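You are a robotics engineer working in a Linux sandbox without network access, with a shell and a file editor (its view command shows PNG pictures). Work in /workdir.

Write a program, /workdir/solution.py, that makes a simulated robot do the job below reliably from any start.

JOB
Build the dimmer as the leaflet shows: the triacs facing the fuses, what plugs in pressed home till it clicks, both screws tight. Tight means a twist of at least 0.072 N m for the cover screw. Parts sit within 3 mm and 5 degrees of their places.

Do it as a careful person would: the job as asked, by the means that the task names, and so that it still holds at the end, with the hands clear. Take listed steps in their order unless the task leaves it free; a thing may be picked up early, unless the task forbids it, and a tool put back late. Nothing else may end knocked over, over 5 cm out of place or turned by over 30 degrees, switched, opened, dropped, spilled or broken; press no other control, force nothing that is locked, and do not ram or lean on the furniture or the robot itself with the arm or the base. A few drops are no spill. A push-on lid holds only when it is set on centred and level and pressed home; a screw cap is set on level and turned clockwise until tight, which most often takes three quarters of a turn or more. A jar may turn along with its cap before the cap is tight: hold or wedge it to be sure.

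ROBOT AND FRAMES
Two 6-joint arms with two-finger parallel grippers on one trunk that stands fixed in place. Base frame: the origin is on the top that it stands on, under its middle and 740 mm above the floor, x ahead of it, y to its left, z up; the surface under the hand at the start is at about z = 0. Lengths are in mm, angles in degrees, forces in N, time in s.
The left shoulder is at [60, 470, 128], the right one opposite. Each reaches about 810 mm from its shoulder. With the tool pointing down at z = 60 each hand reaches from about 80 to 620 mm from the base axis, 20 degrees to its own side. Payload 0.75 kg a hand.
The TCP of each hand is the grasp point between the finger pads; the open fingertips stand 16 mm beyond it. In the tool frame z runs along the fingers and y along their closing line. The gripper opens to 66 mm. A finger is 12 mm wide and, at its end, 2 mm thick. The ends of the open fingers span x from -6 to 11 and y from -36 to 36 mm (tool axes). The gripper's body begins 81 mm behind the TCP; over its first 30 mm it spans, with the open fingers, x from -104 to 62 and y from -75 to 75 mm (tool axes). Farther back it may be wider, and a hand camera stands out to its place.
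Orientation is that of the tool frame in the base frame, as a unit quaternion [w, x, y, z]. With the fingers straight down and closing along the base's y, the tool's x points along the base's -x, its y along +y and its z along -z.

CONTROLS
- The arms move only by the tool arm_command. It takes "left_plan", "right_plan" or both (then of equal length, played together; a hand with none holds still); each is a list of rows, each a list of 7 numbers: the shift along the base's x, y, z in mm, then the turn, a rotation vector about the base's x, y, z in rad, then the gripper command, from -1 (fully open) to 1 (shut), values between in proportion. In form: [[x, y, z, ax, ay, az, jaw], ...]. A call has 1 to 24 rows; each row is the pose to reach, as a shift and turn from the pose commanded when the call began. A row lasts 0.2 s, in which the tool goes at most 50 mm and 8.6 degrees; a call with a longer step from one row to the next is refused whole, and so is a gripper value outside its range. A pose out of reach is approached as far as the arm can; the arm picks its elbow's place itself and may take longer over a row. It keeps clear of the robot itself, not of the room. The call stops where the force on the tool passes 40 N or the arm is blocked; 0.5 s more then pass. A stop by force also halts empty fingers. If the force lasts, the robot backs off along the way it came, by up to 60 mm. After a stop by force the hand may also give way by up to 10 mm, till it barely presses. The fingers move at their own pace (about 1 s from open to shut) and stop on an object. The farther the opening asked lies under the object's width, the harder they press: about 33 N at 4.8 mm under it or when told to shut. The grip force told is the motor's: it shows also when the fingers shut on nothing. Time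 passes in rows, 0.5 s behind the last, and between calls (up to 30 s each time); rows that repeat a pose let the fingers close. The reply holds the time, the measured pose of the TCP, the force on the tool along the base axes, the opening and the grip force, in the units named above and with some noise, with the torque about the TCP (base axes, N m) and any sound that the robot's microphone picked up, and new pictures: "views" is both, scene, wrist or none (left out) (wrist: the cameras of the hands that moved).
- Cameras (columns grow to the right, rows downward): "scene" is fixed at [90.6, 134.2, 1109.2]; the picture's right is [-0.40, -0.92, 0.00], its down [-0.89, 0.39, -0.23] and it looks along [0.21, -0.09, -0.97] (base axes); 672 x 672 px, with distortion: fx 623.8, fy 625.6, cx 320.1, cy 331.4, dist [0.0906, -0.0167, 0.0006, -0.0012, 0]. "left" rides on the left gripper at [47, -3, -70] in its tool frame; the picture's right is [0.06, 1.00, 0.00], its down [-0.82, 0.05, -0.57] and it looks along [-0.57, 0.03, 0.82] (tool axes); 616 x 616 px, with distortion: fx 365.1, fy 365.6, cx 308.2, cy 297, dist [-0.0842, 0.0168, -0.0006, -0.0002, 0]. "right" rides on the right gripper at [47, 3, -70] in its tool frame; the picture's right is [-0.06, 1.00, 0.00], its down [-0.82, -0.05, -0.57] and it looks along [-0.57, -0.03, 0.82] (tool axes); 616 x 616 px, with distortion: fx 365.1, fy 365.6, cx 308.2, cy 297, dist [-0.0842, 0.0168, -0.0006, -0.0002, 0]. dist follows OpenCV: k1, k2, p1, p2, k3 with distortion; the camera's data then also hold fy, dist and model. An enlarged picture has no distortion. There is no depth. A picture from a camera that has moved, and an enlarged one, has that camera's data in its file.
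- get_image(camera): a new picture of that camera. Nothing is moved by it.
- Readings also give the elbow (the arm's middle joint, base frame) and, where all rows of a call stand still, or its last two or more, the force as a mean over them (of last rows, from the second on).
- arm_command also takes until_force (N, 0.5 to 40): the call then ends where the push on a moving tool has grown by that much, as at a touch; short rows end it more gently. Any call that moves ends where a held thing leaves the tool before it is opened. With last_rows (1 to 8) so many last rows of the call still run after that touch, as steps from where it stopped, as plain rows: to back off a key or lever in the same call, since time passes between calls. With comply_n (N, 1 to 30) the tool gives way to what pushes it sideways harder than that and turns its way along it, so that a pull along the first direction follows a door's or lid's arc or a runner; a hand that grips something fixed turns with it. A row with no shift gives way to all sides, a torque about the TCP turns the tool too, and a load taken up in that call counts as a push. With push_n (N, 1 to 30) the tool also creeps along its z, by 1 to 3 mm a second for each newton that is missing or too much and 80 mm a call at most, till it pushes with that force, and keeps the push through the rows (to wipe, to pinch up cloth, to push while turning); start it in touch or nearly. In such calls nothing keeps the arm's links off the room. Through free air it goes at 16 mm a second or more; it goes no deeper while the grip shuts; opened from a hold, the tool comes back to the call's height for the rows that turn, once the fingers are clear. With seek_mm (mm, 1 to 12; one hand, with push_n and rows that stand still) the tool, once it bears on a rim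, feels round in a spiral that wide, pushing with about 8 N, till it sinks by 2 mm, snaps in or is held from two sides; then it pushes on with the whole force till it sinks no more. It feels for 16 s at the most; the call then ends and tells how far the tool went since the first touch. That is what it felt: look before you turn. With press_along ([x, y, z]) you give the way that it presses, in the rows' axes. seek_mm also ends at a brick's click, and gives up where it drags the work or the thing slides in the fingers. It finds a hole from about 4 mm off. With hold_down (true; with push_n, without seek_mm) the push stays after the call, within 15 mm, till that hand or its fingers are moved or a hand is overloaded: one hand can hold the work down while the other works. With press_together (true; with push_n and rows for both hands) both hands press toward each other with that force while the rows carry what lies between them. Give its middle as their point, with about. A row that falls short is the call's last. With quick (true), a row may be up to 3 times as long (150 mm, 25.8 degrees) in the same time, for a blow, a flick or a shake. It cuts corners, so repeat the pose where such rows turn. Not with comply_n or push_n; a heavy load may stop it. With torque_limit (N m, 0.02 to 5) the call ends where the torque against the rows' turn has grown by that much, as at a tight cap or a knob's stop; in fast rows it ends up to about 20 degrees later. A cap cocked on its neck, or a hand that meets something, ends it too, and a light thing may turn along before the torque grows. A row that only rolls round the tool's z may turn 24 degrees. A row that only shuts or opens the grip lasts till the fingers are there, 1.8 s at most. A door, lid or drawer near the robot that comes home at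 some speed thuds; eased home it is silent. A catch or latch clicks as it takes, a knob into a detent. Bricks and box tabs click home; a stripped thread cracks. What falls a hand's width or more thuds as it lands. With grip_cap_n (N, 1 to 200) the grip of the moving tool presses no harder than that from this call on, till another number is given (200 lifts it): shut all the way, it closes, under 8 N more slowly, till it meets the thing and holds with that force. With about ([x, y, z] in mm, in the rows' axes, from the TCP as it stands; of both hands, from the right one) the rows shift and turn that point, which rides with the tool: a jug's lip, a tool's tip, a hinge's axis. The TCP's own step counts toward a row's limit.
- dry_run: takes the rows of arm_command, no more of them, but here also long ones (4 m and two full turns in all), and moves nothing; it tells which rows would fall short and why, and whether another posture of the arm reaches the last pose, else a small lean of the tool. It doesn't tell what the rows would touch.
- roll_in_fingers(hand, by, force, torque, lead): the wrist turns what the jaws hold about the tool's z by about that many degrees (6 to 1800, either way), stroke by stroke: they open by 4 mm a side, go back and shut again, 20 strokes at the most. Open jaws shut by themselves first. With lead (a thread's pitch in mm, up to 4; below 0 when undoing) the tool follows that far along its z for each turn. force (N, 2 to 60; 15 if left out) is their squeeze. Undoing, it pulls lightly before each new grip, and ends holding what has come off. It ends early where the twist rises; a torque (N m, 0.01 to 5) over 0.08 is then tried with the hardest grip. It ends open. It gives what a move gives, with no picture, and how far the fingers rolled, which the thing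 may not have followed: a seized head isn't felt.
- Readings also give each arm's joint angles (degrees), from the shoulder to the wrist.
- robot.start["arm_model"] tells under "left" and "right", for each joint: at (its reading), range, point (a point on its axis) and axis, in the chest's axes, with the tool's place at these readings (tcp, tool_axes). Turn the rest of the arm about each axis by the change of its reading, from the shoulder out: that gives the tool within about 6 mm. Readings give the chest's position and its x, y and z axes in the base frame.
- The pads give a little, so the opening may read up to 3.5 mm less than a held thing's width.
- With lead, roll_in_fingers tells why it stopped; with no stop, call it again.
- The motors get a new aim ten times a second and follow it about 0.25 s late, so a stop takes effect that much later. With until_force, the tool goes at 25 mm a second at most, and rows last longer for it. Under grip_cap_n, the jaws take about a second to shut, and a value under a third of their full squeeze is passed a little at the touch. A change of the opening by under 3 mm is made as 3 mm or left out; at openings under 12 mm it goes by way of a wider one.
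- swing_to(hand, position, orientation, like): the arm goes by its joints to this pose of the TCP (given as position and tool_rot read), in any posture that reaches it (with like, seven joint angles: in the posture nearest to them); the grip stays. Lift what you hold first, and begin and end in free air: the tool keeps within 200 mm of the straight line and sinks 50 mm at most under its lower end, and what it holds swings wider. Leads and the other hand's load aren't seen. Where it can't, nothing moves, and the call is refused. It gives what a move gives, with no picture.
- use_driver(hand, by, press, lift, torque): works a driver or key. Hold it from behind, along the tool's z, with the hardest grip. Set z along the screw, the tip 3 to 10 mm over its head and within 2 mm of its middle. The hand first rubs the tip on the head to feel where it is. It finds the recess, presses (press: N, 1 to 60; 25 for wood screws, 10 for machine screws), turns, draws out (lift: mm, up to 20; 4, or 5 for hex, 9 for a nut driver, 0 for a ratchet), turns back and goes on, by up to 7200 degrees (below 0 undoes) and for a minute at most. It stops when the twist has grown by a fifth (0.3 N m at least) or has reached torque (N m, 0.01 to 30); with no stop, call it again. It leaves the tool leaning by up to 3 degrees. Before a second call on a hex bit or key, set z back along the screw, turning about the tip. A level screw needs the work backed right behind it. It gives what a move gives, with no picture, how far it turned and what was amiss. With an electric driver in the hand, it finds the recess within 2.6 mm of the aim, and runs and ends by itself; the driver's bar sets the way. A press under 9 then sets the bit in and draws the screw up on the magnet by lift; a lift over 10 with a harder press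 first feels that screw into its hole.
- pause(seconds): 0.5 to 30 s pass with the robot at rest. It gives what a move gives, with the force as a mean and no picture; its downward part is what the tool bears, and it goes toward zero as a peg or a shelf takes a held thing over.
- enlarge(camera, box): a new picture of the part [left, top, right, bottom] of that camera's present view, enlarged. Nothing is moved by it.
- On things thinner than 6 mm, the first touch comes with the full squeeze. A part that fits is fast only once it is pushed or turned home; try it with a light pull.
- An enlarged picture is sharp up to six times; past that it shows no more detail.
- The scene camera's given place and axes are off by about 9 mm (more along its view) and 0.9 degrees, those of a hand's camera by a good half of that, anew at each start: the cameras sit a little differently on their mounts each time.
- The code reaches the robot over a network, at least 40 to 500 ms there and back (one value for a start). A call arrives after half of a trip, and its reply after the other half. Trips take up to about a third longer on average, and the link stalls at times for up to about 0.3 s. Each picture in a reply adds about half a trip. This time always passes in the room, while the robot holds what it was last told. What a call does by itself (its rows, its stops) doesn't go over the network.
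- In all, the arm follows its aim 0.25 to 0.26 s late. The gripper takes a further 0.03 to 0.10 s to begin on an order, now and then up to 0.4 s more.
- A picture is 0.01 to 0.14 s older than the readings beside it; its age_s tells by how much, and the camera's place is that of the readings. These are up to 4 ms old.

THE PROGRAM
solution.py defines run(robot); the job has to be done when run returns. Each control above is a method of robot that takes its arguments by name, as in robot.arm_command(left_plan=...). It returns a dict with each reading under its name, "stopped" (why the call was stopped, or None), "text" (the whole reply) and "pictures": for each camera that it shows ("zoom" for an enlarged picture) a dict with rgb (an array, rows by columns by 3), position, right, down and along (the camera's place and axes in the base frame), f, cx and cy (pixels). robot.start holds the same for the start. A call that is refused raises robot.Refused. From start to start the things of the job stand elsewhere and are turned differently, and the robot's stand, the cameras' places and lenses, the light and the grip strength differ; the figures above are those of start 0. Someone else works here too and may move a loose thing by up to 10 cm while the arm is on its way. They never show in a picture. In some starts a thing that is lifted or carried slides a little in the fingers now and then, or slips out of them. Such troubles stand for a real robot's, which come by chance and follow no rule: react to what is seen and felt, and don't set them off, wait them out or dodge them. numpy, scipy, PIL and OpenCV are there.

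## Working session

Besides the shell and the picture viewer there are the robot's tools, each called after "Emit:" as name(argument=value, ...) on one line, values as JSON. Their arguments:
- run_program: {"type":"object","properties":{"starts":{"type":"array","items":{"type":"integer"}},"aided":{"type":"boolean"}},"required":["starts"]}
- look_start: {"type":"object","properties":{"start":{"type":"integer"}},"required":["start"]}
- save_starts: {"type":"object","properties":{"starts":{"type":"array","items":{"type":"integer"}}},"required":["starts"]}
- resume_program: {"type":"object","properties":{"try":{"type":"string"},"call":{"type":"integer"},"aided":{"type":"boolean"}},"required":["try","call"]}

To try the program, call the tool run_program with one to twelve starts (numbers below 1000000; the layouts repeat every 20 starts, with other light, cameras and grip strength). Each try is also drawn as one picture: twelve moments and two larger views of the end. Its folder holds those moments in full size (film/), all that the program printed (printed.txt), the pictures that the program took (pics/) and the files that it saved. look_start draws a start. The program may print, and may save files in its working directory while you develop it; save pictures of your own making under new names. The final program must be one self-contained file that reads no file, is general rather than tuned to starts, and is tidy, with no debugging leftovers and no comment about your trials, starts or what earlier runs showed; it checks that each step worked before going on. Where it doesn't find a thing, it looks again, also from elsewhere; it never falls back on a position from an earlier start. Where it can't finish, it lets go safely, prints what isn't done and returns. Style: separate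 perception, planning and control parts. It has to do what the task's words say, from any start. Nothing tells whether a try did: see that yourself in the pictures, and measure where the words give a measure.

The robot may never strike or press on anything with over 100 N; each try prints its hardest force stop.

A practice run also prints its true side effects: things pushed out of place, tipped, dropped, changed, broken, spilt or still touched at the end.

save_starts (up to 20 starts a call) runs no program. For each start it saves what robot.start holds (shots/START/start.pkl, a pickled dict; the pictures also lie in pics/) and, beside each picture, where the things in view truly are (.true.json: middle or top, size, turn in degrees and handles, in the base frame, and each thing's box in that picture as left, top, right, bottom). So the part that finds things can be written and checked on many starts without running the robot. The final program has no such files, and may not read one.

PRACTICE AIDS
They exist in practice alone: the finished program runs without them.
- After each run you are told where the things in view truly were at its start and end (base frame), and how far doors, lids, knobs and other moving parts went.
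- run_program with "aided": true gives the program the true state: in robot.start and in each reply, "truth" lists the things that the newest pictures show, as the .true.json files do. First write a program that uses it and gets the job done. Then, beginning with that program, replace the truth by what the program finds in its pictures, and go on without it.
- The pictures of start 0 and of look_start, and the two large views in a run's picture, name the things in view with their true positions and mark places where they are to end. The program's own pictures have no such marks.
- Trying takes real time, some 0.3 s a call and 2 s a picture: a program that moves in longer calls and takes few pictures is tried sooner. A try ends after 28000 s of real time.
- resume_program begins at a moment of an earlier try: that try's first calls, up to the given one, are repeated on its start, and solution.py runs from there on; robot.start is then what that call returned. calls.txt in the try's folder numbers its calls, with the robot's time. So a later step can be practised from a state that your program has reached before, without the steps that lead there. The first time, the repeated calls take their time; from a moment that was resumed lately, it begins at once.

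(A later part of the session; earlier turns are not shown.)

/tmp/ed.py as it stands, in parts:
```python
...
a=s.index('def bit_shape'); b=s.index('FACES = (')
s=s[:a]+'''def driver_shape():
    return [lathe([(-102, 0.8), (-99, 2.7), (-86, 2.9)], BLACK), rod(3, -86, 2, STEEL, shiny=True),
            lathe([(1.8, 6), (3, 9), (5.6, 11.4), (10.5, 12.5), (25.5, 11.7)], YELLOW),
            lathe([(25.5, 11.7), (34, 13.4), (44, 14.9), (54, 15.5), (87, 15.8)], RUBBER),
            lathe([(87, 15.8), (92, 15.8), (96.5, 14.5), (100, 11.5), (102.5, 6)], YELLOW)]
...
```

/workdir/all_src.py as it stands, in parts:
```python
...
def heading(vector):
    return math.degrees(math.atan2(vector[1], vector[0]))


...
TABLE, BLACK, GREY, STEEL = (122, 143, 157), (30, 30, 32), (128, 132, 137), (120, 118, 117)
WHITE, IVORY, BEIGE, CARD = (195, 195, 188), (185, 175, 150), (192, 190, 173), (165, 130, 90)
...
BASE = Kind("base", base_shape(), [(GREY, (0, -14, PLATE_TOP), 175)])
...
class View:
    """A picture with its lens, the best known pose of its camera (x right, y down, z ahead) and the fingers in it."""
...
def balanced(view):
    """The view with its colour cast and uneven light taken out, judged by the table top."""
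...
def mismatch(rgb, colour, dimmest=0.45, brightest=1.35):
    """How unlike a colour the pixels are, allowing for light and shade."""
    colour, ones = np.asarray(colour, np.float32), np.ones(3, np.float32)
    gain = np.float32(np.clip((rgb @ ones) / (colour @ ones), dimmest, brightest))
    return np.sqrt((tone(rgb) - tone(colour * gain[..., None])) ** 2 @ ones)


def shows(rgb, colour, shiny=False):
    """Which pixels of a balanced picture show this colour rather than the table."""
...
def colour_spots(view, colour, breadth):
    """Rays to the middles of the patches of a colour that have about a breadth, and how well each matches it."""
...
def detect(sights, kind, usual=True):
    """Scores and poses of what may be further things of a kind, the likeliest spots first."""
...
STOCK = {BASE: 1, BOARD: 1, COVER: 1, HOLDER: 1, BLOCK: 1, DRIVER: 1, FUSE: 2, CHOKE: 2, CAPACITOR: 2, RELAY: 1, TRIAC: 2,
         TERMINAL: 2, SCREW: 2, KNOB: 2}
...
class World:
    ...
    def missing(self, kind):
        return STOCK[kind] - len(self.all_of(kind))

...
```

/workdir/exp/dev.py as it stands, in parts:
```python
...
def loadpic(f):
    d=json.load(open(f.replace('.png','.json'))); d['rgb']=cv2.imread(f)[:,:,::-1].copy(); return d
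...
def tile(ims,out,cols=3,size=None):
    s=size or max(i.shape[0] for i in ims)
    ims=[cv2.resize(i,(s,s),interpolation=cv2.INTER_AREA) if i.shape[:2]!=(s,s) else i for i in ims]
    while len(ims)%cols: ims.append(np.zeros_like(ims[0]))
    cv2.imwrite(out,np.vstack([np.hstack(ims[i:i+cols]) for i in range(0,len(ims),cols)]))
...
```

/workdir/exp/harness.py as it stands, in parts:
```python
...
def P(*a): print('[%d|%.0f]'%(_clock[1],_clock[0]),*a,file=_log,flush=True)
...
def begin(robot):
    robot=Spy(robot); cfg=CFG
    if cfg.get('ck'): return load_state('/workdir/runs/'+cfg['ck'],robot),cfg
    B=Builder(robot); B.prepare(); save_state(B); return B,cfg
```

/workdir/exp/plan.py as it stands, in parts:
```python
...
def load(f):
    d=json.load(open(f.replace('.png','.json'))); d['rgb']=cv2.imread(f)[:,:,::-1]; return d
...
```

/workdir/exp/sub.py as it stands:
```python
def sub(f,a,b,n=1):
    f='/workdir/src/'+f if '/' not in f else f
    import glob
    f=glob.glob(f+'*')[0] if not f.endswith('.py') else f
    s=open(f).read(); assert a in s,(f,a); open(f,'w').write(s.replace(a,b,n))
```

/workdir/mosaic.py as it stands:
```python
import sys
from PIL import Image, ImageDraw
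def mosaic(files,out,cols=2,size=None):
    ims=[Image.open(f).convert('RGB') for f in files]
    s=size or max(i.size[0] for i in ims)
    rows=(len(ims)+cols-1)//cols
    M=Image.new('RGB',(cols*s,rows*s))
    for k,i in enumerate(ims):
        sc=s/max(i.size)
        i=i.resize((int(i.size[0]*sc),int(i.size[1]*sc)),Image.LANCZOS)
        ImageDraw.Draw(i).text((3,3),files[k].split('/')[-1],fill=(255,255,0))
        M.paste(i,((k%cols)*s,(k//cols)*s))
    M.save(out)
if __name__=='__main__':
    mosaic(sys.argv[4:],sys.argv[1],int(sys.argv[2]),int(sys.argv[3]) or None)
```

View /workdir/start0/pics/000_scene.png

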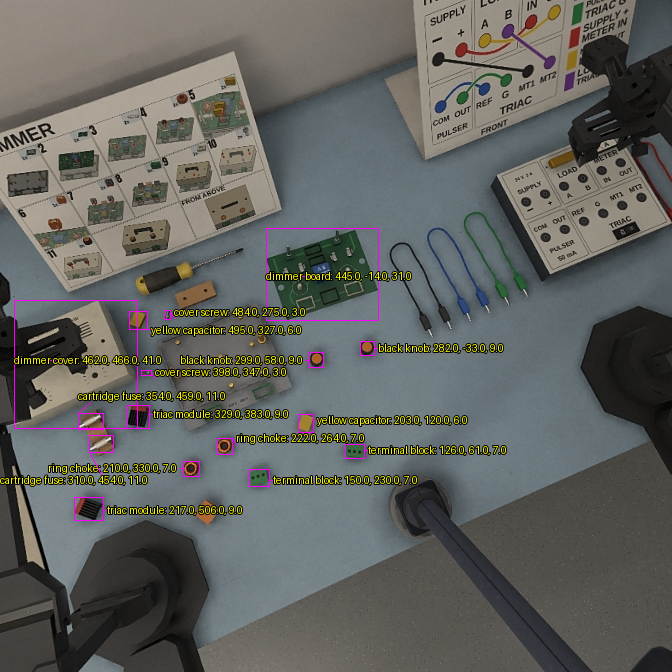

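```bash
cd /workdir && ./lg 024 | head -70; ls runs/024_start0; python3 -c "
import json
d=json.load(open('shots/0/pics/000_scene.true.json'))
for t in d['things']: print({k:v for k,v in t.items() if k!='box'})
print([k for k in d])"
```

```text
[97|0] SEAT 1 fuse
[97|0] MOVE fuse [346.62 454.86 10.8] cost 37 lean 10 18 True
[100|201] measure fuse 0.78 97 0.83 [0.12 0.01 -0.23] [0.36 -0.57 -0.71]
[102|206] at grasp [0.94 -0.04 -0.05 0.19 0.08 -0.17] [0.7 0.6 4.1]
[103|208] gripped 8.6 9.6 33.0
[107|220] held fuse 0.69 87 [-0.39 0. 0.11 -0.08 0.86 -0.4]
[107|220] carrier board 0.78 504 [-0.94 -0.53 0.39 -0.29 0.08 0.31]
[109|226] lowered -0.8 [-0.39 -0.05 2.45] [-0.7 -0.6 10.]
[110|228] pressed 12 [-0.1 -0.39 -0.71] [2.06 -1.71 12.56]
[111|230] pressed 20 [-0.1 -0.28 -2.01] [2.53 -2.4 21.06]
[112|232] pressed 26 [-0.2 -0.28 -2.21] [2.69 -2.33 24.13]
[113|234] pressed 32 [-0.49 0.1 -3.48] [2.36 -3.01 25.92]
[115|253] arm_command the left tool went since the first touch: [-0.1, -4.1, -2.7]
[115|253] sought [-0.99 -4.21 -3.52] [0.44 0.15 10.55]
[118|257] carrier board 0.78 515 [1.71 0.16 0.5 -0.24 0.01 0.08]
[118|257] seated 0.8 [-1.18 -0.24 -1.63 0.2 -0.33 0.22]
[118|257] CHECKPOINT 118
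[118|257] SEAT 2 fuse
[118|257] MOVE fuse [302.74 450.35 10.8] cost 14 lean 0 23 True
[121|267] measure fuse 0.65 85 0.91 [0.13 0.02 1.78] [0.7 0.28 -1.24]
[123|272] at grasp [0.88 0.17 -0.45 0.3 0.14 0.06] [-0.4 -0.5 6.1]
[124|274] gripped 8.8 9.6 32.8
[128|282] held fuse 0.7 97 [0.29 -0.15 0. -0. 0.05 0.47]
[128|282] carrier board 0.73 507 [0.62 -0.61 0.13 -0.29 0.04 -0.58]
[131|291] lowered -0.8 [-0.21 0.27 -1.44] [1.1 -1.2 3.2]
[132|293] arm_command heard: snap
[132|293] pressed 12 [-0.09 0.07 -0.38] [1.74 -1.58 16.39]
[136|299] carrier board 0.8 553 [-0.19 0.86 0.33 -0.29 0.12 0.21]
[136|299] seated 0.77 [-0.29 0.03 0.6 0.22 1.81 0.03]
[136|299] CHECKPOINT 136
[136|299] SEAT 3 choke
[136|299] MOVE choke [201.49 326.89 6.52] cost 0 lean 0 0 True
[138|305] measure choke 0.91 61 0.61 [-0.01 0. -0.] [0.15 -0.98 -0.18]
[140|311] at grasp [1.11 0.27 -0.34 0.17 0.26 0.05] [0.8 -0.7 3.7]
[141|312] gripped 24.6 25.4 33.0
[145|321] held choke 0.69 59 [0.42 -0. 0.3 -0.02 0.09 -0.]
[145|321] carrier board 0.74 667 [-0.25 0.06 0.15 -0.14 0.29 0.19]
[147|326] lowered 11.0 [0.05 -0.14 11.04] [0.5 -0.8 2.7]
[148|328] lowered -0.8 [0.02 0.18 -0.29] [0.4 0. 2.5]
[151|332] carrier board 0.76 687 [-0.08 0.09 0.23 -0.12 0.32 0.02]
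[151|332] seated 0.86 [0.44 0.16 -1.31 1.28 -0.52 0.6]
[151|332] CHECKPOINT 151
[151|332] SEAT 4 choke
[151|332] MOVE choke [213.61 260.57 6.52] cost 0 lean 0 0 True
[154|341] measure choke 0.97 62 0.63 [0. 0.01 -0.] [0.15 -0.28 -0.39]
[156|346] at grasp [0.56 0.4 0.28 0.15 0.09 -0.14] [-0.1 -0.4 3.5]
[157|348] gripped 24.9 25.4 32.9
[160|355] held choke 0.61 53 [0.87 0.23 0.13 0.09 -0.47 0.]
[160|355] carrier board 0.72 650 [0.04 -0.62 -0.07 -0.08 0.11 0.01]
[162|360] lowered 11.0 [0.6 0.6 10.97] [-0.8 0.3 2.4]
[163|362] lowered -0.8 [0.67 0.38 0.06] [-0.1 -0.1 6.7]
[166|366] carrier board 0.75 679 [0.27 0.1 0.19 -0.02 0.19 -0.03]
[166|366] seated 0.84 [-0.63 -0.41 0.25 -1.45 1.19 -0.16]
[166|366] CHECKPOINT 166
[166|366] SEAT 5 capacitor
[166|366] MOVE capacitor [485.62 323.29 5.5] cost 16 lean 30 30 [60. 160. 5.5]
[169|378] measure capacitor 0.67 80 0.94 [-0.03 0.06 0.96] [0.86 -1.3 -1.76]
[170|378] twins [25.04 65.65]
[170|378] Traceback (most recent call last):
 File "solution.py", line 1846, in run
 P('SEAT',i,seat.kind.name); B.complete(seat); save_state(B)
 ~~~~~~~~~~^^^^^^
 File "solution.py", line 1773, in complete
 move = Planner(self.world, (self.left,), thing).next_move(seat, carrier.pose @ seat.pose)
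 File "solution.py", line 1328, in next_move
 raise Trouble(f"no way to take the {self.kind.name}")
<run_path>.Trouble: no way to take the capacitor

calls.txt
ck_118.pkl
ck_136.pkl
ck_151.pkl
ck_166.pkl
film
film.png
log.txt
pics
printed.txt
show
solution.py
{'name': 'dimmer board', 'centre': [445.0, -14.0, 31.0], 'size': [178.0, 126.0, 62.0], 'yaw': 86.0, 'tilt': 0, 'foot_top_z': [0.0, 62.0]}
{'name': 'ring choke', 'centre': [222.0, 264.0, 7.0], 'size': [26.0, 25.0, 13.0], 'yaw': -60.0, 'tilt': 0, 'foot_top_z': [0.0, 13.0]}
{'name': 'ring choke', 'centre': [210.0, 330.0, 7.0], 'size': [26.0, 25.0, 13.0], 'yaw': -109.0, 'tilt': 0, 'foot_top_z': [0.0, 13.0]}
{'name': 'dimmer cover', 'centre': [462.0, 466.0, 41.0], 'size': [196.0, 144.0, 81.0], 'yaw': -88.0, 'tilt': 0, 'foot_top_z': [0.0, 81.0]}
{'name': 'cartridge fuse', 'centre': [310.0, 454.0, 11.0], 'size': [38.0, 10.0, 10.0], 'yaw': -84.0, 'tilt': 6, 'foot_top_z': [5.0, 17.0]}
{'name': 'triac module', 'centre': [217.0, 506.0, 9.0], 'size': [26.0, 18.0, 34.0], 'yaw': -43.0, 'tilt': 90, 'foot_top_z': [0.0, 18.0]}
{'name': 'yellow capacitor', 'centre': [203.0, 120.0, 6.0], 'size': [26.0, 11.0, 20.0], 'yaw': 137.0, 'tilt': 90, 'foot_top_z': [0.0, 11.0]}
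{'name': 'terminal block', 'centre': [150.0, 230.0, 7.0], 'size': [30.0, 14.0, 21.0], 'yaw': 82.0, 'tilt': 90, 'foot_top_z': [0.0, 14.0]}
{'name': 'black knob', 'centre': [282.0, -33.0, 9.0], 'size': [25.0, 25.0, 18.0], 'yaw': 52.0, 'tilt': 0, 'foot_top_z': [0.0, 18.0]}
{'name': 'cover screw', 'centre': [398.0, 347.0, 3.0], 'size': [9.0, 9.0, 16.0], 'yaw': 127.0, 'tilt': 78, 'foot_top_z': [-4.0, 11.0]}
{'name': 'cartridge fuse', 'centre': [354.0, 459.0, 11.0], 'size': [38.0, 10.0, 10.0], 'yaw': -84.0, 'tilt': 6, 'foot_top_z': [5.0, 17.0]}
{'name': 'triac module', 'centre': [329.0, 383.0, 9.0], 'size': [26.0, 18.0, 34.0], 'yaw': -122.0, 'tilt': 90, 'foot_top_z': [0.0, 18.0]}
{'name': 'yellow capacitor', 'centre': [495.0, 327.0, 6.0], 'size': [26.0, 11.0, 20.0], 'yaw': -44.0, 'tilt': 90, 'foot_top_z': [0.0, 11.0]}
{'name': 'terminal block', 'centre': [126.0, 61.0, 7.0], 'size': [30.0, 14.0, 21.0], 'yaw': -120.0, 'tilt': 90, 'foot_top_z': [0.0, 14.0]}
{'name': 'black knob', 'centre': [299.0, 58.0, 9.0], 'size': [25.0, 25.0, 18.0], 'yaw': -83.0, 'tilt': 0, 'foot_top_z': [0.0, 18.0]}
{'name': 'cover screw', 'centre': [484.0, 275.0, 3.0], 'size': [9.0, 9.0, 16.0], 'yaw': 21.0, 'tilt': 78, 'foot_top_z': [-4.0, 11.0]}
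['time_s', 'things']
```

```bash
cd /workdir && cat > exp/survey.py <<'EOF'
import resource
def run(robot):
    try:
        B,cfg=begin(robot)
        P('missing',{k.name:B.world.missing(k) for k in STOCK if B.world.missing(k)},'offsets',B.left.offsets,len(B.left.calibration.sightings))
    except Exception: P(traceback.format_exc())
    P('rss',resource.getrusage(0).ru_maxrss//1024,'cpu',time.process_time())
EOF
./res - 0 "" survey; free -m
```

```text
               total        used        free      shared  buff/cache   available
Mem:            3984         346        3641          13         218        3637
Swap:              0           0           0
```

Emit:
run_program(starts=[1,2,3,4,5,6,7,8,9,10])

```text
start 1: the program ran to its end; ended at 101 s after 46 calls; force stops 0; side effects: none; picture: runs/043_start1/film.png
truly, at the start (base frame, mm): dimmer board middle [496.0, -35.0, 31.0], turned -100.0 degrees; ring choke middle [362.0, 445.0, 7.0], turned 19.0 degrees; ring choke middle [199.0, 325.0, 7.0], turned -94.0 degrees; dimmer cover middle [471.0, 459.0, 41.0], turned -93.0 degrees; cartridge fuse middle [194.0, 506.0, 11.0], turned -90.0 degrees; triac module middle [195.0, 418.0, 9.0], turned -17.0 degrees; yellow capacitor middle [293.0, -78.0, 6.0], turned -26.0 degrees; terminal block middle [273.0, 24.0, 7.0], turned 66.0 degrees; black knob middle [192.0, 196.0, 9.0], turned -23.0 degrees; cover screw middle [383.0, 75.0, 3.0], turned 28.0 degrees; cartridge fuse middle [238.0, 506.0, 11.0], turned -90.0 degrees; triac module middle [192.0, 266.0, 9.0], turned -40.0 degrees; yellow capacitor middle [68.0, -76.0, 6.0], turned 10.0 degrees; terminal block middle [226.0, 100.0, 7.0], turned -112.0 degrees; black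 knob middle [373.0, -8.0, 9.0], turned -11.0 degrees; cover screw middle [467.0, 306.0, 3.0], turned 156.0 degrees
truly, at the end (base frame, mm): dimmer board middle [496.0, -35.0, 31.0], turned -100.0 degrees; ring choke middle [362.0, 445.0, 7.0], turned 19.0 degrees; dimmer cover middle [471.0, 459.0, 41.0], turned -93.0 degrees; cartridge fuse middle [194.0, 506.0, 11.0], turned -90.0 degrees; triac module middle [195.0, 418.0, 9.0], turned -17.0 degrees; yellow capacitor middle [293.0, -78.0, 6.0], turned -26.0 degrees; terminal block middle [273.0, 24.0, 7.0], turned 66.0 degrees; cover screw middle [383.0, 75.0, 3.0], turned 28.0 degrees; cartridge fuse middle [238.0, 506.0, 11.0], turned -90.0 degrees; yellow capacitor middle [68.0, -76.0, 6.0], turned 10.0 degrees; terminal block middle [226.0, 100.0, 7.0], turned -112.0 degrees; black knob middle [373.0, -8.0, 9.0], turned -11.0 degrees; cover screw middle [467.0, 306.0, 3.0], turned 156.0 degrees; orange relay middle [169.0, 558.0, 10.0], turned 78.0 degrees; black plug middle [280.0, -151.0, 6.0], turned -90.0 degrees; black plug middle [280.0, -189.0, 6.0], turned -90.0 degrees

start 2: the program ran to its end; ended at 12 s after 7 calls; force stops 0; side effects: none; picture: runs/043_start2/film.png
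truly, at the start (base frame, mm): dimmer board middle [476.0, -68.0, 31.0], turned -104.0 degrees; ring choke middle [373.0, 377.0, 7.0], turned -168.0 degrees; ring choke middle [389.0, 462.0, 7.0], turned 20.0 degrees; dimmer cover middle [495.0, 397.0, 41.0], turned -90.0 degrees; cartridge fuse middle [190.0, 463.0, 11.0], turned -125.0 degrees; triac module middle [157.0, 138.0, 9.0], turned 73.0 degrees; yellow capacitor middle [176.0, 43.0, 6.0], turned -86.0 degrees; terminal block middle [226.0, 154.0, 7.0], turned -49.0 degrees; black knob middle [338.0, -20.0, 9.0], turned 170.0 degrees; cover screw middle [301.0, -10.0, 3.0], turned 30.0 degrees; cartridge fuse middle [226.0, 438.0, 11.0], turned -125.0 degrees; triac module middle [240.0, 26.0, 9.0], turned -113.0 degrees; yellow capacitor middle [196.0, 221.0, 6.0], turned 4.0 degrees; terminal block middle [224.0, 94.0, 7.0], turned 31.0 degrees; black knob middle [151.0, -96.0, 9.0], turned 164.0 degrees; cover screw middle [369.0, 303.0, 3.0], turned -147.0 degrees
truly, at the end (base frame, mm): dimmer board middle [476.0, -68.0, 31.0], turned -104.0 degrees; ring choke middle [373.0, 377.0, 7.0], turned -168.0 degrees; ring choke middle [389.0, 462.0, 7.0], turned 20.0 degrees; dimmer cover middle [495.0, 397.0, 41.0], turned -90.0 degrees; cartridge fuse middle [190.0, 463.0, 11.0], turned -125.0 degrees; triac module middle [157.0, 138.0, 9.0], turned 73.0 degrees; yellow capacitor middle [176.0, 43.0, 6.0], turned -86.0 degrees; terminal block middle [226.0, 154.0, 7.0], turned -49.0 degrees; black knob middle [338.0, -20.0, 9.0], turned 170.0 degrees; cover screw middle [301.0, -10.0, 3.0], turned 30.0 degrees; cartridge fuse middle [226.0, 438.0, 11.0], turned -125.0 degrees; triac module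 middle [240.0, 26.0, 9.0], turned -113.0 degrees; yellow capacitor middle [196.0, 221.0, 6.0], turned 4.0 degrees; terminal block middle [224.0, 94.0, 7.0], turned 31.0 degrees; black knob middle [151.0, -96.0, 9.0], turned 164.0 degrees; cover screw middle [369.0, 303.0, 3.0], turned -147.0 degrees

start 3: the program ran to its end; ended at 13 s after 7 calls; force stops 0; side effects: none; picture: runs/043_start3/film.png
truly, at the start (base frame, mm): dimmer board middle [433.0, 9.0, 31.0], turned -180.0 degrees; ring choke middle [226.0, 225.0, 7.0], turned 87.0 degrees; ring choke middle [266.0, 361.0, 7.0], turned -111.0 degrees; dimmer cover middle [495.0, 447.0, 41.0], turned -90.0 degrees; cartridge fuse middle [285.0, 494.0, 11.0], turned -69.0 degrees; triac module middle [329.0, 433.0, 9.0], turned -58.0 degrees; yellow capacitor middle [238.0, 306.0, 6.0], turned 85.0 degrees; terminal block middle [143.0, 153.0, 7.0], turned -36.0 degrees; black knob middle [120.0, 49.0, 9.0], turned -82.0 degrees; cover screw middle [200.0, 163.0, 3.0], turned 167.0 degrees; cartridge fuse middle [326.0, 510.0, 11.0], turned -69.0 degrees; triac module middle [268.0, 425.0, 9.0], turned -147.0 degrees; yellow capacitor middle [270.0, 6.0, 6.0], turned -47.0 degrees; terminal block middle [351.0, -111.0, 7.0], turned 24.0 degrees; black knob middle [217.0, 115.0, 9.0], turned 84.0 degrees; cover screw middle [514.0, -144.0, 3.0], turned -41.0 degrees
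truly, at the end (base frame, mm): dimmer board middle [433.0, 9.0, 31.0], turned -180.0 degrees; ring choke middle [226.0, 225.0, 7.0], turned 87.0 degrees; ring choke middle [266.0, 361.0, 7.0], turned -111.0 degrees; dimmer cover middle [495.0, 447.0, 41.0], turned -90.0 degrees; cartridge fuse middle [285.0, 494.0, 11.0], turned -69.0 degrees; triac module middle [329.0, 433.0, 9.0], turned -58.0 degrees; yellow capacitor middle [238.0, 306.0, 6.0], turned 85.0 degrees; terminal block middle [143.0, 153.0, 7.0], turned -36.0 degrees; black knob middle [120.0, 49.0, 9.0], turned -82.0 degrees; cover screw middle [200.0, 163.0, 3.0], turned 167.0 degrees; cartridge fuse middle [326.0, 510.0, 11.0], turned -69.0 degrees; triac module middle [268.0, 425.0, 9.0], turned -147.0 degrees; yellow capacitor middle [270.0, 6.0, 6.0], turned -47.0 degrees; terminal block middle [351.0, -111.0, 7.0], turned 24.0 degrees; black knob middle [217.0, 115.0, 9.0], turned 84.0 degrees; cover screw middle [514.0, -144.0, 3.0], turned -41.0 degrees

start 4: the program ran to its end; ended at 104 s after 47 calls; force stops 0; side effects: none; picture: runs/043_start4/film.png
truly, at the start (base frame, mm): dimmer board middle [490.0, -27.0, 31.0], turned -92.0 degrees; ring choke middle [312.0, 409.0, 7.0], turned -157.0 degrees; ring choke middle [234.0, 271.0, 7.0], turned -6.0 degrees; dimmer cover middle [518.0, 476.0, 41.0], turned -88.0 degrees; cartridge fuse middle [365.0, 434.0, 11.0], turned -106.0 degrees; triac module middle [210.0, 510.0, 9.0], turned 180.0 degrees; yellow capacitor middle [162.0, 250.0, 6.0], turned -131.0 degrees; terminal block middle [343.0, -74.0, 7.0], turned -97.0 degrees; black knob middle [370.0, -13.0, 9.0], turned 127.0 degrees; cover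 screw middle [498.0, 319.0, 3.0], turned 18.0 degrees; cartridge fuse middle [407.0, 422.0, 11.0], turned -106.0 degrees; triac module middle [252.0, 71.0, 9.0], turned -115.0 degrees; yellow capacitor middle [89.0, -21.0, 6.0], turned -113.0 degrees; terminal block middle [289.0, -20.0, 7.0], turned -45.0 degrees; black knob middle [482.0, 110.0, 9.0], turned 12.0 degrees; cover screw middle [341.0, 53.0, 3.0], turned -132.0 degrees
truly, at the end (base frame, mm): dimmer board middle [490.0, -27.0, 31.0], turned -92.0 degrees; ring choke middle [312.0, 409.0, 7.0], turned -157.0 degrees; ring choke middle [234.0, 271.0, 7.0], turned -6.0 degrees; dimmer cover middle [518.0, 476.0, 41.0], turned -88.0 degrees; cartridge fuse middle [365.0, 434.0, 11.0], turned -106.0 degrees; triac module middle [210.0, 510.0, 9.0], turned 180.0 degrees; yellow capacitor middle [162.0, 250.0, 6.0], turned -131.0 degrees; terminal block middle [343.0, -74.0, 7.0], turned -97.0 degrees; black knob middle [370.0, -13.0, 9.0], turned 127.0 degrees; cover screw middle [498.0, 319.0, 3.0], turned 18.0 degrees; cartridge fuse middle [407.0, 422.0, 11.0], turned -106.0 degrees; triac module middle [252.0, 71.0, 9.0], turned -115.0 degrees; yellow capacitor middle [89.0, -21.0, 6.0], turned -113.0 degrees; terminal block middle [289.0, -20.0, 7.0], turned -45.0 degrees; black knob middle [482.0, 110.0, 9.0], turned 12.0 degrees; cover screw middle [341.0, 53.0, 3.0], turned -132.0 degrees

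start 5: the program ran to its end; ended at 16 s after 7 calls; force stops 0; side effects: none; picture: runs/043_start5/film.png
truly, at the start (base frame, mm): dimmer board middle [489.0, -50.0, 31.0], turned -89.0 degrees; ring choke middle [132.0, 279.0, 7.0], turned -9.0 degrees; ring choke middle [328.0, 466.0, 7.0], turned 137.0 degrees; dimmer cover middle [501.0, 437.0, 41.0], turned -89.0 degrees; cartridge fuse middle [317.0, 534.0, 11.0], turned -86.0 degrees; triac module middle [301.0, 363.0, 9.0], turned 68.0 degrees; yellow capacitor middle [349.0, 60.0, 6.0], turned -6.0 degrees; terminal block middle [225.0, 221.0, 7.0], turned 123.0 degrees; black knob middle [269.0, 78.0, 9.0], turned 175.0 degrees; cover screw middle [491.0, 124.0, 3.0], turned -99.0 degrees; cartridge fuse middle [361.0, 537.0, 11.0], turned -86.0 degrees; triac module middle [232.0, 382.0, 9.0], turned 103.0 degrees; yellow capacitor middle [193.0, 155.0, 6.0], turned 45.0 degrees; terminal block middle [331.0, -106.0, 7.0], turned -35.0 degrees; black knob middle [104.0, 39.0, 9.0], turned -165.0 degrees; cover screw middle [392.0, -10.0, 3.0], turned 30.0 degrees
truly, at the end (base frame, mm): dimmer board middle [489.0, -50.0, 31.0], turned -89.0 degrees; ring choke middle [132.0, 279.0, 7.0], turned -9.0 degrees; ring choke middle [328.0, 466.0, 7.0], turned 137.0 degrees; dimmer cover middle [501.0, 437.0, 41.0], turned -89.0 degrees; cartridge fuse middle [317.0, 534.0, 11.0], turned -86.0 degrees; triac module middle [301.0, 363.0, 9.0], turned 68.0 degrees; yellow capacitor middle [349.0, 60.0, 6.0], turned -6.0 degrees; terminal block middle [225.0, 221.0, 7.0], turned 123.0 degrees; black knob middle [269.0, 78.0, 9.0], turned 175.0 degrees; cover screw middle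 [491.0, 124.0, 3.0], turned -99.0 degrees; cartridge fuse middle [361.0, 537.0, 11.0], turned -86.0 degrees; triac module middle [232.0, 382.0, 9.0], turned 103.0 degrees; yellow capacitor middle [193.0, 155.0, 6.0], turned 45.0 degrees; terminal block middle [331.0, -106.0, 7.0], turned -35.0 degrees; black knob middle [104.0, 39.0, 9.0], turned -165.0 degrees; cover screw middle [392.0, -10.0, 3.0], turned 30.0 degrees

start 6: the program ran to its end; ended at 11 s after 7 calls; force stops 0; side effects: none; picture: runs/043_start6/film.png
truly, at the start (base frame, mm): dimmer board middle [476.0, -38.0, 31.0], turned -2.0 degrees; ring choke middle [216.0, 250.0, 7.0], turned 174.0 degrees; ring choke middle [195.0, 458.0, 7.0], turned 51.0 degrees; dimmer cover middle [491.0, 442.0, 41.0], turned -93.0 degrees; cartridge fuse middle [300.0, 421.0, 11.0], turned -107.0 degrees; triac module middle [330.0, 552.0, 9.0], turned -21.0 degrees; yellow capacitor middle [119.0, 135.0, 6.0], turned -152.0 degrees; terminal block middle [412.0, 62.0, 7.0], turned -120.0 degrees; black knob middle [171.0, 214.0, 9.0], turned 107.0 degrees; cover screw middle [368.0, 347.0, 3.0], turned -161.0 degrees; cartridge fuse middle [342.0, 408.0, 11.0], turned -107.0 degrees; triac module middle [281.0, 50.0, 9.0], turned -38.0 degrees; yellow capacitor middle [201.0, -137.0, 6.0], turned 145.0 degrees; terminal block middle [279.0, -57.0, 7.0], turned 47.0 degrees; black knob middle [221.0, -79.0, 9.0], turned 79.0 degrees; cover screw middle [310.0, 353.0, 3.0], turned 110.0 degrees
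truly, at the end (base frame, mm): dimmer board middle [476.0, -38.0, 31.0], turned -2.0 degrees; ring choke middle [216.0, 250.0, 7.0], turned 174.0 degrees; ring choke middle [195.0, 458.0, 7.0], turned 51.0 degrees; dimmer cover middle [491.0, 442.0, 41.0], turned -93.0 degrees; cartridge fuse middle [300.0, 421.0, 11.0], turned -107.0 degrees; triac module middle [330.0, 552.0, 9.0], turned -21.0 degrees; yellow capacitor middle [119.0, 135.0, 6.0], turned -152.0 degrees; terminal block middle [412.0, 62.0, 7.0], turned -120.0 degrees; black knob middle [171.0, 214.0, 9.0], turned 107.0 degrees; cover screw middle [368.0, 347.0, 3.0], turned -161.0 degrees; cartridge fuse middle [342.0, 408.0, 11.0], turned -107.0 degrees; triac module middle [281.0, 50.0, 9.0], turned -38.0 degrees; yellow capacitor middle [201.0, -137.0, 6.0], turned 145.0 degrees; terminal block middle [279.0, -57.0, 7.0], turned 47.0 degrees; black knob middle [221.0, -79.0, 9.0], turned 79.0 degrees; cover screw middle [310.0, 353.0, 3.0], turned 110.0 degrees

start 7: the program ran to its end; ended at 99 s after 45 calls; force stops 0; side effects: none; picture: runs/043_start7/film.png
truly, at the start (base frame, mm): dimmer board middle [378.0, -62.0, 31.0], turned 141.0 degrees; ring choke middle [267.0, 353.0, 7.0], turned 79.0 degrees; ring choke middle [317.0, 314.0, 7.0], turned 57.0 degrees; dimmer cover middle [447.0, 412.0, 41.0], turned -93.0 degrees; cartridge fuse middle [250.0, 417.0, 11.0], turned -53.0 degrees; triac module middle [89.0, 309.0, 9.0], turned -45.0 degrees; yellow capacitor middle [175.0, 108.0, 6.0], turned -98.0 degrees; terminal block middle [125.0, 111.0, 7.0], turned -137.0 degrees; black knob middle [146.0, 176.0, 9.0], turned 110.0 degrees; cover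 screw middle [195.0, 160.0, 3.0], turned 63.0 degrees; cartridge fuse middle [285.0, 444.0, 11.0], turned -53.0 degrees; triac module middle [438.0, 270.0, 9.0], turned -90.0 degrees; yellow capacitor middle [256.0, 301.0, 6.0], turned 102.0 degrees; terminal block middle [134.0, 63.0, 7.0], turned 17.0 degrees; black knob middle [153.0, -35.0, 9.0], turned -179.0 degrees; cover screw middle [438.0, 84.0, 3.0], turned 99.0 degrees
truly, at the end (base frame, mm): dimmer board middle [378.0, -62.0, 31.0], turned 141.0 degrees; ring choke middle [267.0, 353.0, 7.0], turned 79.0 degrees; ring choke middle [317.0, 314.0, 7.0], turned 57.0 degrees; dimmer cover middle [447.0, 412.0, 41.0], turned -93.0 degrees; cartridge fuse middle [250.0, 417.0, 11.0], turned -53.0 degrees; triac module middle [89.0, 309.0, 9.0], turned -45.0 degrees; yellow capacitor middle [175.0, 108.0, 6.0], turned -98.0 degrees; terminal block middle [125.0, 111.0, 7.0], turned -137.0 degrees; black knob middle [146.0, 176.0, 9.0], turned 110.0 degrees; cover screw middle [195.0, 160.0, 3.0], turned 63.0 degrees; cartridge fuse middle [285.0, 444.0, 11.0], turned -53.0 degrees; triac module middle [438.0, 270.0, 9.0], turned -90.0 degrees; yellow capacitor middle [256.0, 301.0, 6.0], turned 102.0 degrees; terminal block middle [134.0, 63.0, 7.0], turned 17.0 degrees; black knob middle [153.0, -35.0, 9.0], turned -179.0 degrees; cover screw middle [438.0, 84.0, 3.0], turned 99.0 degrees

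start 8: the program ran to its end; ended at 10 s after 7 calls; force stops 0; side effects: none; picture: runs/043_start8/film.png
truly, at the start (base frame, mm): dimmer board middle [490.0, -33.0, 31.0], turned -80.0 degrees; ring choke middle [293.0, 419.0, 7.0], turned -27.0 degrees; ring choke middle [243.0, 347.0, 7.0], turned -150.0 degrees; dimmer cover middle [495.0, 462.0, 41.0], turned -97.0 degrees; cartridge fuse middle [299.0, 494.0, 11.0], turned -77.0 degrees; triac module middle [128.0, 274.0, 9.0], turned -95.0 degrees; yellow capacitor middle [273.0, 0.0, 6.0], turned -44.0 degrees; terminal block middle [306.0, -60.0, 7.0], turned -141.0 degrees; black knob middle [379.0, -74.0, 9.0], turned 20.0 degrees; cover screw middle [182.0, 263.0, 3.0], turned -161.0 degrees; cartridge fuse middle [341.0, 504.0, 11.0], turned -77.0 degrees; triac module middle [193.0, 213.0, 9.0], turned -141.0 degrees; yellow capacitor middle [376.0, 33.0, 6.0], turned 74.0 degrees; terminal block middle [160.0, 140.0, 7.0], turned 160.0 degrees; black knob middle [206.0, 31.0, 9.0], turned 111.0 degrees; cover screw middle [248.0, 114.0, 3.0], turned 53.0 degrees
truly, at the end (base frame, mm): dimmer board middle [490.0, -33.0, 31.0], turned -80.0 degrees; ring choke middle [293.0, 419.0, 7.0], turned -27.0 degrees; ring choke middle [243.0, 347.0, 7.0], turned -150.0 degrees; dimmer cover middle [495.0, 462.0, 41.0], turned -97.0 degrees; cartridge fuse middle [299.0, 494.0, 11.0], turned -77.0 degrees; triac module middle [128.0, 274.0, 9.0], turned -95.0 degrees; yellow capacitor middle [273.0, 0.0, 6.0], turned -44.0 degrees; terminal block middle [306.0, -60.0, 7.0], turned -141.0 degrees; black knob middle [379.0, -74.0, 9.0], turned 20.0 degrees; cover screw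 middle [182.0, 263.0, 3.0], turned -161.0 degrees; cartridge fuse middle [341.0, 504.0, 11.0], turned -77.0 degrees; triac module middle [193.0, 213.0, 9.0], turned -141.0 degrees; yellow capacitor middle [376.0, 33.0, 6.0], turned 74.0 degrees; terminal block middle [160.0, 140.0, 7.0], turned 160.0 degrees; black knob middle [206.0, 31.0, 9.0], turned 111.0 degrees; cover screw middle [248.0, 114.0, 3.0], turned 53.0 degrees

start 9: the program ran to its end; ended at 13 s after 7 calls; force stops 0; side effects: none; picture: runs/043_start9/film.png
truly, at the start (base frame, mm): dimmer board middle [465.0, -19.0, 31.0], turned -70.0 degrees; ring choke middle [202.0, 412.0, 7.0], turned 0.0 degrees; ring choke middle [199.0, 180.0, 7.0], turned -111.0 degrees; dimmer cover middle [487.0, 443.0, 41.0], turned -93.0 degrees; cartridge fuse middle [182.0, 503.0, 11.0], turned -70.0 degrees; triac module middle [169.0, 247.0, 9.0], turned 111.0 degrees; yellow capacitor middle [480.0, 145.0, 6.0], turned -84.0 degrees; terminal block middle [321.0, 42.0, 7.0], turned -45.0 degrees; black knob middle [154.0, 66.0, 9.0], turned 138.0 degrees; cover screw middle [251.0, 387.0, 3.0], turned 180.0 degrees; cartridge fuse middle [224.0, 518.0, 11.0], turned -70.0 degrees; triac module middle [353.0, 499.0, 9.0], turned -154.0 degrees; yellow capacitor middle [217.0, 81.0, 6.0], turned 134.0 degrees; terminal block middle [138.0, -25.0, 7.0], turned 139.0 degrees; black knob middle [228.0, -36.0, 9.0], turned -50.0 degrees; cover screw middle [504.0, 303.0, 3.0], turned 36.0 degrees
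truly, at the end (base frame, mm): dimmer board middle [465.0, -19.0, 31.0], turned -70.0 degrees; ring choke middle [202.0, 412.0, 7.0], turned 0.0 degrees; ring choke middle [199.0, 180.0, 7.0], turned -111.0 degrees; dimmer cover middle [487.0, 443.0, 41.0], turned -93.0 degrees; cartridge fuse middle [182.0, 503.0, 11.0], turned -70.0 degrees; triac module middle [169.0, 247.0, 9.0], turned 111.0 degrees; yellow capacitor middle [480.0, 145.0, 6.0], turned -84.0 degrees; terminal block middle [321.0, 42.0, 7.0], turned -45.0 degrees; black knob middle [154.0, 66.0, 9.0], turned 138.0 degrees; cover screw middle [251.0, 387.0, 3.0], turned 180.0 degrees; cartridge fuse middle [224.0, 518.0, 11.0], turned -70.0 degrees; triac module middle [353.0, 499.0, 9.0], turned -154.0 degrees; yellow capacitor middle [217.0, 81.0, 6.0], turned 134.0 degrees; terminal block middle [138.0, -25.0, 7.0], turned 139.0 degrees; black knob middle [228.0, -36.0, 9.0], turned -50.0 degrees; orange relay middle [291.0, 434.0, 10.0], turned 75.0 degrees

start 10: the program ran to its end; ended at 127 s after 51 calls; force stops 0; side effects: none; picture: runs/043_start10/film.png
truly, at the start (base frame, mm): dimmer board middle [452.0, -46.0, 31.0], turned -86.0 degrees; ring choke middle [352.0, 436.0, 7.0], turned -148.0 degrees; ring choke middle [235.0, 312.0, 7.0], turned 60.0 degrees; dimmer cover middle [491.0, 445.0, 41.0], turned -94.0 degrees; cartridge fuse middle [301.0, 490.0, 11.0], turned -74.0 degrees; triac module middle [149.0, 305.0, 9.0], turned -77.0 degrees; yellow capacitor middle [179.0, 9.0, 6.0], turned 174.0 degrees; terminal block middle [294.0, 75.0, 7.0], turned -59.0 degrees; black knob middle [316.0, 1.0, 9.0], turned 162.0 degrees; cover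 screw middle [380.0, 353.0, 3.0], turned 25.0 degrees; cartridge fuse middle [344.0, 501.0, 11.0], turned -74.0 degrees; triac module middle [250.0, 483.0, 9.0], turned -1.0 degrees; yellow capacitor middle [592.0, 4.0, 6.0], turned -40.0 degrees; terminal block middle [502.0, 99.0, 7.0], turned -70.0 degrees; black knob middle [111.0, -116.0, 9.0], turned 32.0 degrees; cover screw middle [166.0, 118.0, 3.0], turned 104.0 degrees
truly, at the end (base frame, mm): dimmer board middle [452.0, -46.0, 31.0], turned -86.0 degrees; ring choke middle [352.0, 436.0, 7.0], turned -148.0 degrees; ring choke middle [235.0, 312.0, 7.0], turned 60.0 degrees; dimmer cover middle [491.0, 445.0, 41.0], turned -94.0 degrees; cartridge fuse middle [301.0, 490.0, 11.0], turned -74.0 degrees; triac module middle [149.0, 305.0, 9.0], turned -77.0 degrees; yellow capacitor middle [179.0, 9.0, 6.0], turned 174.0 degrees; terminal block middle [294.0, 75.0, 7.0], turned -59.0 degrees; black knob middle [316.0, 1.0, 9.0], turned 162.0 degrees; cover screw middle [380.0, 353.0, 3.0], turned 25.0 degrees; cartridge fuse middle [344.0, 501.0, 11.0], turned -74.0 degrees; triac module middle [250.0, 483.0, 9.0], turned -1.0 degrees; yellow capacitor middle [592.0, 4.0, 6.0], turned -40.0 degrees; terminal block middle [502.0, 99.0, 7.0], turned -70.0 degrees; black knob middle [111.0, -116.0, 9.0], turned 32.0 degrees; cover screw middle [166.0, 118.0, 3.0], turned 104.0 degrees
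```

```bash
cd /workdir; for n in 1 2 3 4 5 6 7 8 9 10; do echo "$n: $(grep -vE 'cand|File|~~|^ ' runs/043_start$n/log.txt | tr '\n' ' ' | cut -c1-260)"; done; ls runs/043_start2/pics; python3 mosaic.py /tmp/a.png 3 440 runs/043_start{2,3,5,6,8,9}/pics/*3_scene.png
```

```text
1: [46|101] CHECKPOINT 46 [46|101] missing {'relay': 1} offsets [ 0.22 -0.01 -0.23 -1.97  0.24  1.97] 7 [46|101] rss 192 cpu 20.682898174 
2: [7|11] Traceback (most recent call last): <run_path>.Trouble: the base is not to be seen  [7|11] rss 122 cpu 0.91799651 
3: [7|13] Traceback (most recent call last): <run_path>.Trouble: the base is not to be seen  [7|13] rss 122 cpu 0.916640359 
4: [47|104] CHECKPOINT 47 [47|104] missing {} offsets [ 0.21  0.2  -0.45 -1.98 -0.26 -1.95] 7 [47|104] rss 192 cpu 20.788868765 
5: [7|15] Traceback (most recent call last): <run_path>.Trouble: the base is not to be seen  [7|15] rss 122 cpu 1.07618546 
6: [7|11] Traceback (most recent call last): <run_path>.Trouble: the base is not to be seen  [7|11] rss 124 cpu 1.20342228 
7: [45|99] CHECKPOINT 45 [45|99] missing {} offsets [-0.3   0.42 -0.21  5.18 -3.8  -3.33] 7 [45|99] rss 192 cpu 19.657258923 
8: [7|10] Traceback (most recent call last): <run_path>.Trouble: the base is not to be seen  [7|10] rss 127 cpu 1.10201544 
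9: [7|13] Traceback (most recent call last): <run_path>.Trouble: the base is not to be seen  [7|13] rss 121 cpu 1.32370693 
10: [51|127] CHECKPOINT 51 [51|127] missing {} offsets [ 0.15  0.25  0.06  0.25 -0.67  2.96] 7 [51|127] rss 190 cpu 20.645449335 
000_left.json
000_left.png
000_right.json
000_right.png
000_scene.json
000_scene.png
003_scene.json
003_scene.png
005_scene.json
005_scene.png
007_scene.json
007_scene.pngTraceback (most recent call last):
  File "/workdir/mosaic.py", line 15, in <module>
    mosaic(sys.argv[4:],sys.argv[1],int(sys.argv[2]),int(sys.argv[3]) or None)
    ~~~~~~^^^^^^^^^^^^^^^^^^^^^^^^^^^^^^^^^^^^^^^^^^^^^^^^^^^^^^^^^^^^^^^^^^^^
  File "/workdir/mosaic.py", line 4, in mosaic
    ims=[Image.open(f).convert('RGB') for f in files]
         ~~~~~~~~~~^^^
    fp = builtins.open(filename, "rb")
FileNotFoundError: [Errno 2] No such file or directory: 'runs/043_start3/pics/*3_scene.png'
```

```bash
cd /workdir && cat > exp/t_fb.py <<'EOF'
from dev import *
ims=[]
for n in (2,3,5,6,8,9,10):
    for f in sorted(glob.glob(f'runs/043_start{n}/pics/*_scene.png'))[1:]:
        v=balanced(View(loadpic(f)))
        rays,cl=colour_spots(v,GREY,175)
        r=list(detect([(v,[])],BASE)); print(n,f[-13:],len(rays),cl,[(round(s,2),p[:2,3]) for s,p in r])
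    f=sorted(glob.glob(f'runs/043_start{n}/pics/*_scene.png'))[1]; v=balanced(View(loadpic(f)))
    if len(ims)<6:
        im=v.rgb[150:550,0:400,::-1].copy(); m=shows(v.rgb,GREY)[150:550,0:400]; im2=im.copy(); im2[m]=(0,0,255); ims+= [im,im2]
tile(ims,'/tmp/a.png',2,400)
EOF
./py exp/t_fb.py
```

```text
2 003_scene.png 0 [] []
2 005_scene.png 0 [] []
2 007_scene.png 0 [] []
3 004_scene.png 0 [] []
3 006_scene.png 1 [0.45] []
3 008_scene.png 0 [] []
5 004_scene.png 1 [0.76] []
5 006_scene.png 1 [0.75] []
5 008_scene.png 1 [0.76] []
6 003_scene.png 1 [0.65] []
6 005_scene.png 1 [0.62] []
6 007_scene.png 1 [0.66] []
8 003_scene.png 1 [0.82] []
8 005_scene.png 1 [0.83] []
8 007_scene.png 1 [0.81] []
9 004_scene.png 0 [] []
9 006_scene.png 0 [] []
9 008_scene.png 0 [] []
10 004_scene.png 1 [0.57] []
10 006_scene.png 1 [0.62] []
10 008_scene.png 4 [0.2  0.31 0.92 0.62] [(np.float64(0.84), array([378.35, 231.83])), (np.float64(0.38), array([429.79, 549.41]))]
```

View /tmp/a.png

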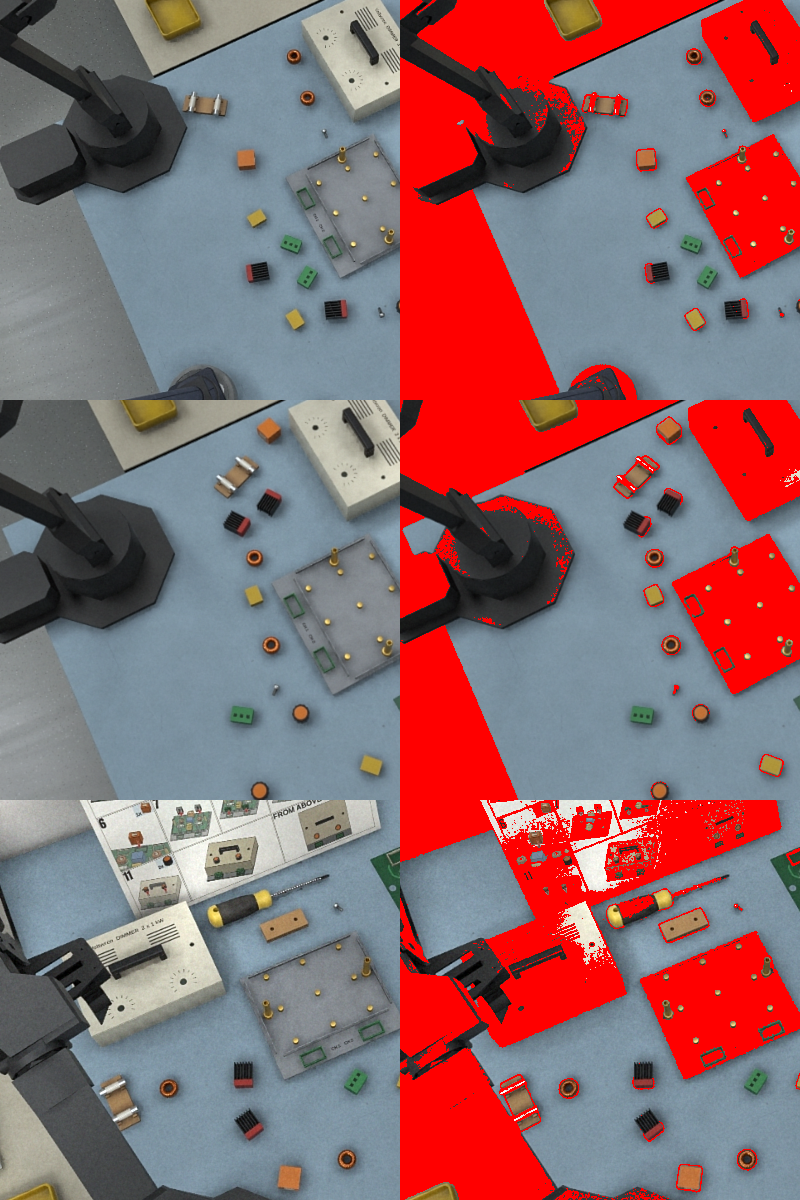

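```bash
cd /workdir && cat > /tmp/ed.py <<'EOF'
from sub import sub
sub('f_','''    mask = np.uint8(shows(small.rgb, colour, colour == STEEL))
''','''    mask = np.uint8(shows(small.rgb, colour, colour == STEEL))
    if colour == GREY:
        mask[mismatch(small.rgb, GREY, 0.7) > mismatch(small.rgb, BEIGE, 0.3)] = 0
''')
EOF
./py /tmp/ed.py; cat > exp/t_fb.py <<'EOF'
from dev import *
for f in sorted(glob.glob(f'runs/04[3]_start*/pics/*_scene.png'))+sorted(glob.glob('shots/*/pics/000_scene.png')):
    if 'runs' in f and '000_' in f: continue
    v=balanced(View(loadpic(f)))
    r=list(detect([(v,[])],BASE)); print(f[5:].replace('/pics','')[:-10],[(round(float(s),2),*map(int,p[:2,3]),round(heading(p[:3,0]))) for s,p in r],end=' | ')
EOF
./py exp/t_fb.py
```

```text
043_start1/004 [(0.78, 394, 234, -89)] | 043_start10/004 [(0.84, 378, 231, -89)] | 043_start10/006 [(0.85, 378, 229, -89)] | 043_start10/008 [(0.84, 378, 229, -89)] | 043_start2/003 [(0.76, 379, 160, -90)] | 043_start2/005 [(0.77, 379, 161, -90)] | 043_start2/007 [(0.74, 378, 160, -90)] | 043_start3/004 [(0.75, 366, 202, -90)] | 043_start3/006 [(0.74, 366, 201, -90)] | 043_start3/008 [(0.76, 366, 203, -90)] | 043_start4/004 [(0.82, 380, 226, -90)] | 043_start5/004 [(0.78, 371, 195, -90)] | 043_start5/006 [(0.77, 371, 195, -90)] | 043_start5/008 [(0.53, 370, 195, 89)] | 043_start6/003 [(0.78, 368, 228, -91)] | 043_start6/005 [(0.79, 368, 228, -90)] | 043_start6/007 [(0.7, 368, 228, -90)] | 043_start7/004 [(0.73, 297, 171, -90)] | 043_start8/003 [(0.74, 371, 214, -90)] | 043_start8/005 [(0.74, 372, 215, -90)] | 043_start8/007 [(0.73, 371, 215, -90)] | 043_start9/004 [(0.85, 382, 210, -89)] | 043_start9/006 [(0.86, 382, 211, -89)] | 043_start9/008 [(0.72, 381, 209, -89)] | /0/000 [(0.78, 353, 212, -90)] | /1/000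 [(0.59, 393, 233, -88)] | /10/000 [(0.83, 378, 229, -88)] | /11/000 [(0.85, 327, 139, -90), (0.37, 600, 491, -91)] | /12/000 [(0.81, 386, 219, -90)] | /13/000 [(0.77, 389, 207, -91)] | /14/000 [] | /15/000 [(0.78, 306, 177, -90), (0.43, 423, 381, -5)] | /16/000 [(0.78, 313, 154, -90)] | /17/000 [(0.82, 311, 175, -89)] | /18/000 [(0.74, 382, 215, -91)] | /19/000 [(0.84, 338, 154, -90)] | /2/000 [(0.75, 378, 161, -90)] | /3/000 [(0.78, 366, 203, -90)] | /4/000 [(0.83, 380, 226, -89)] | /5/000 [(0.64, 371, 196, 89)] | /6/000 [(0.78, 367, 228, -90)] | /7/000 [(0.71, 296, 170, -90)] | /8/000 [(0.74, 372, 215, -90)] | /9/000 [(0.86, 382, 211, -89)] | 
```

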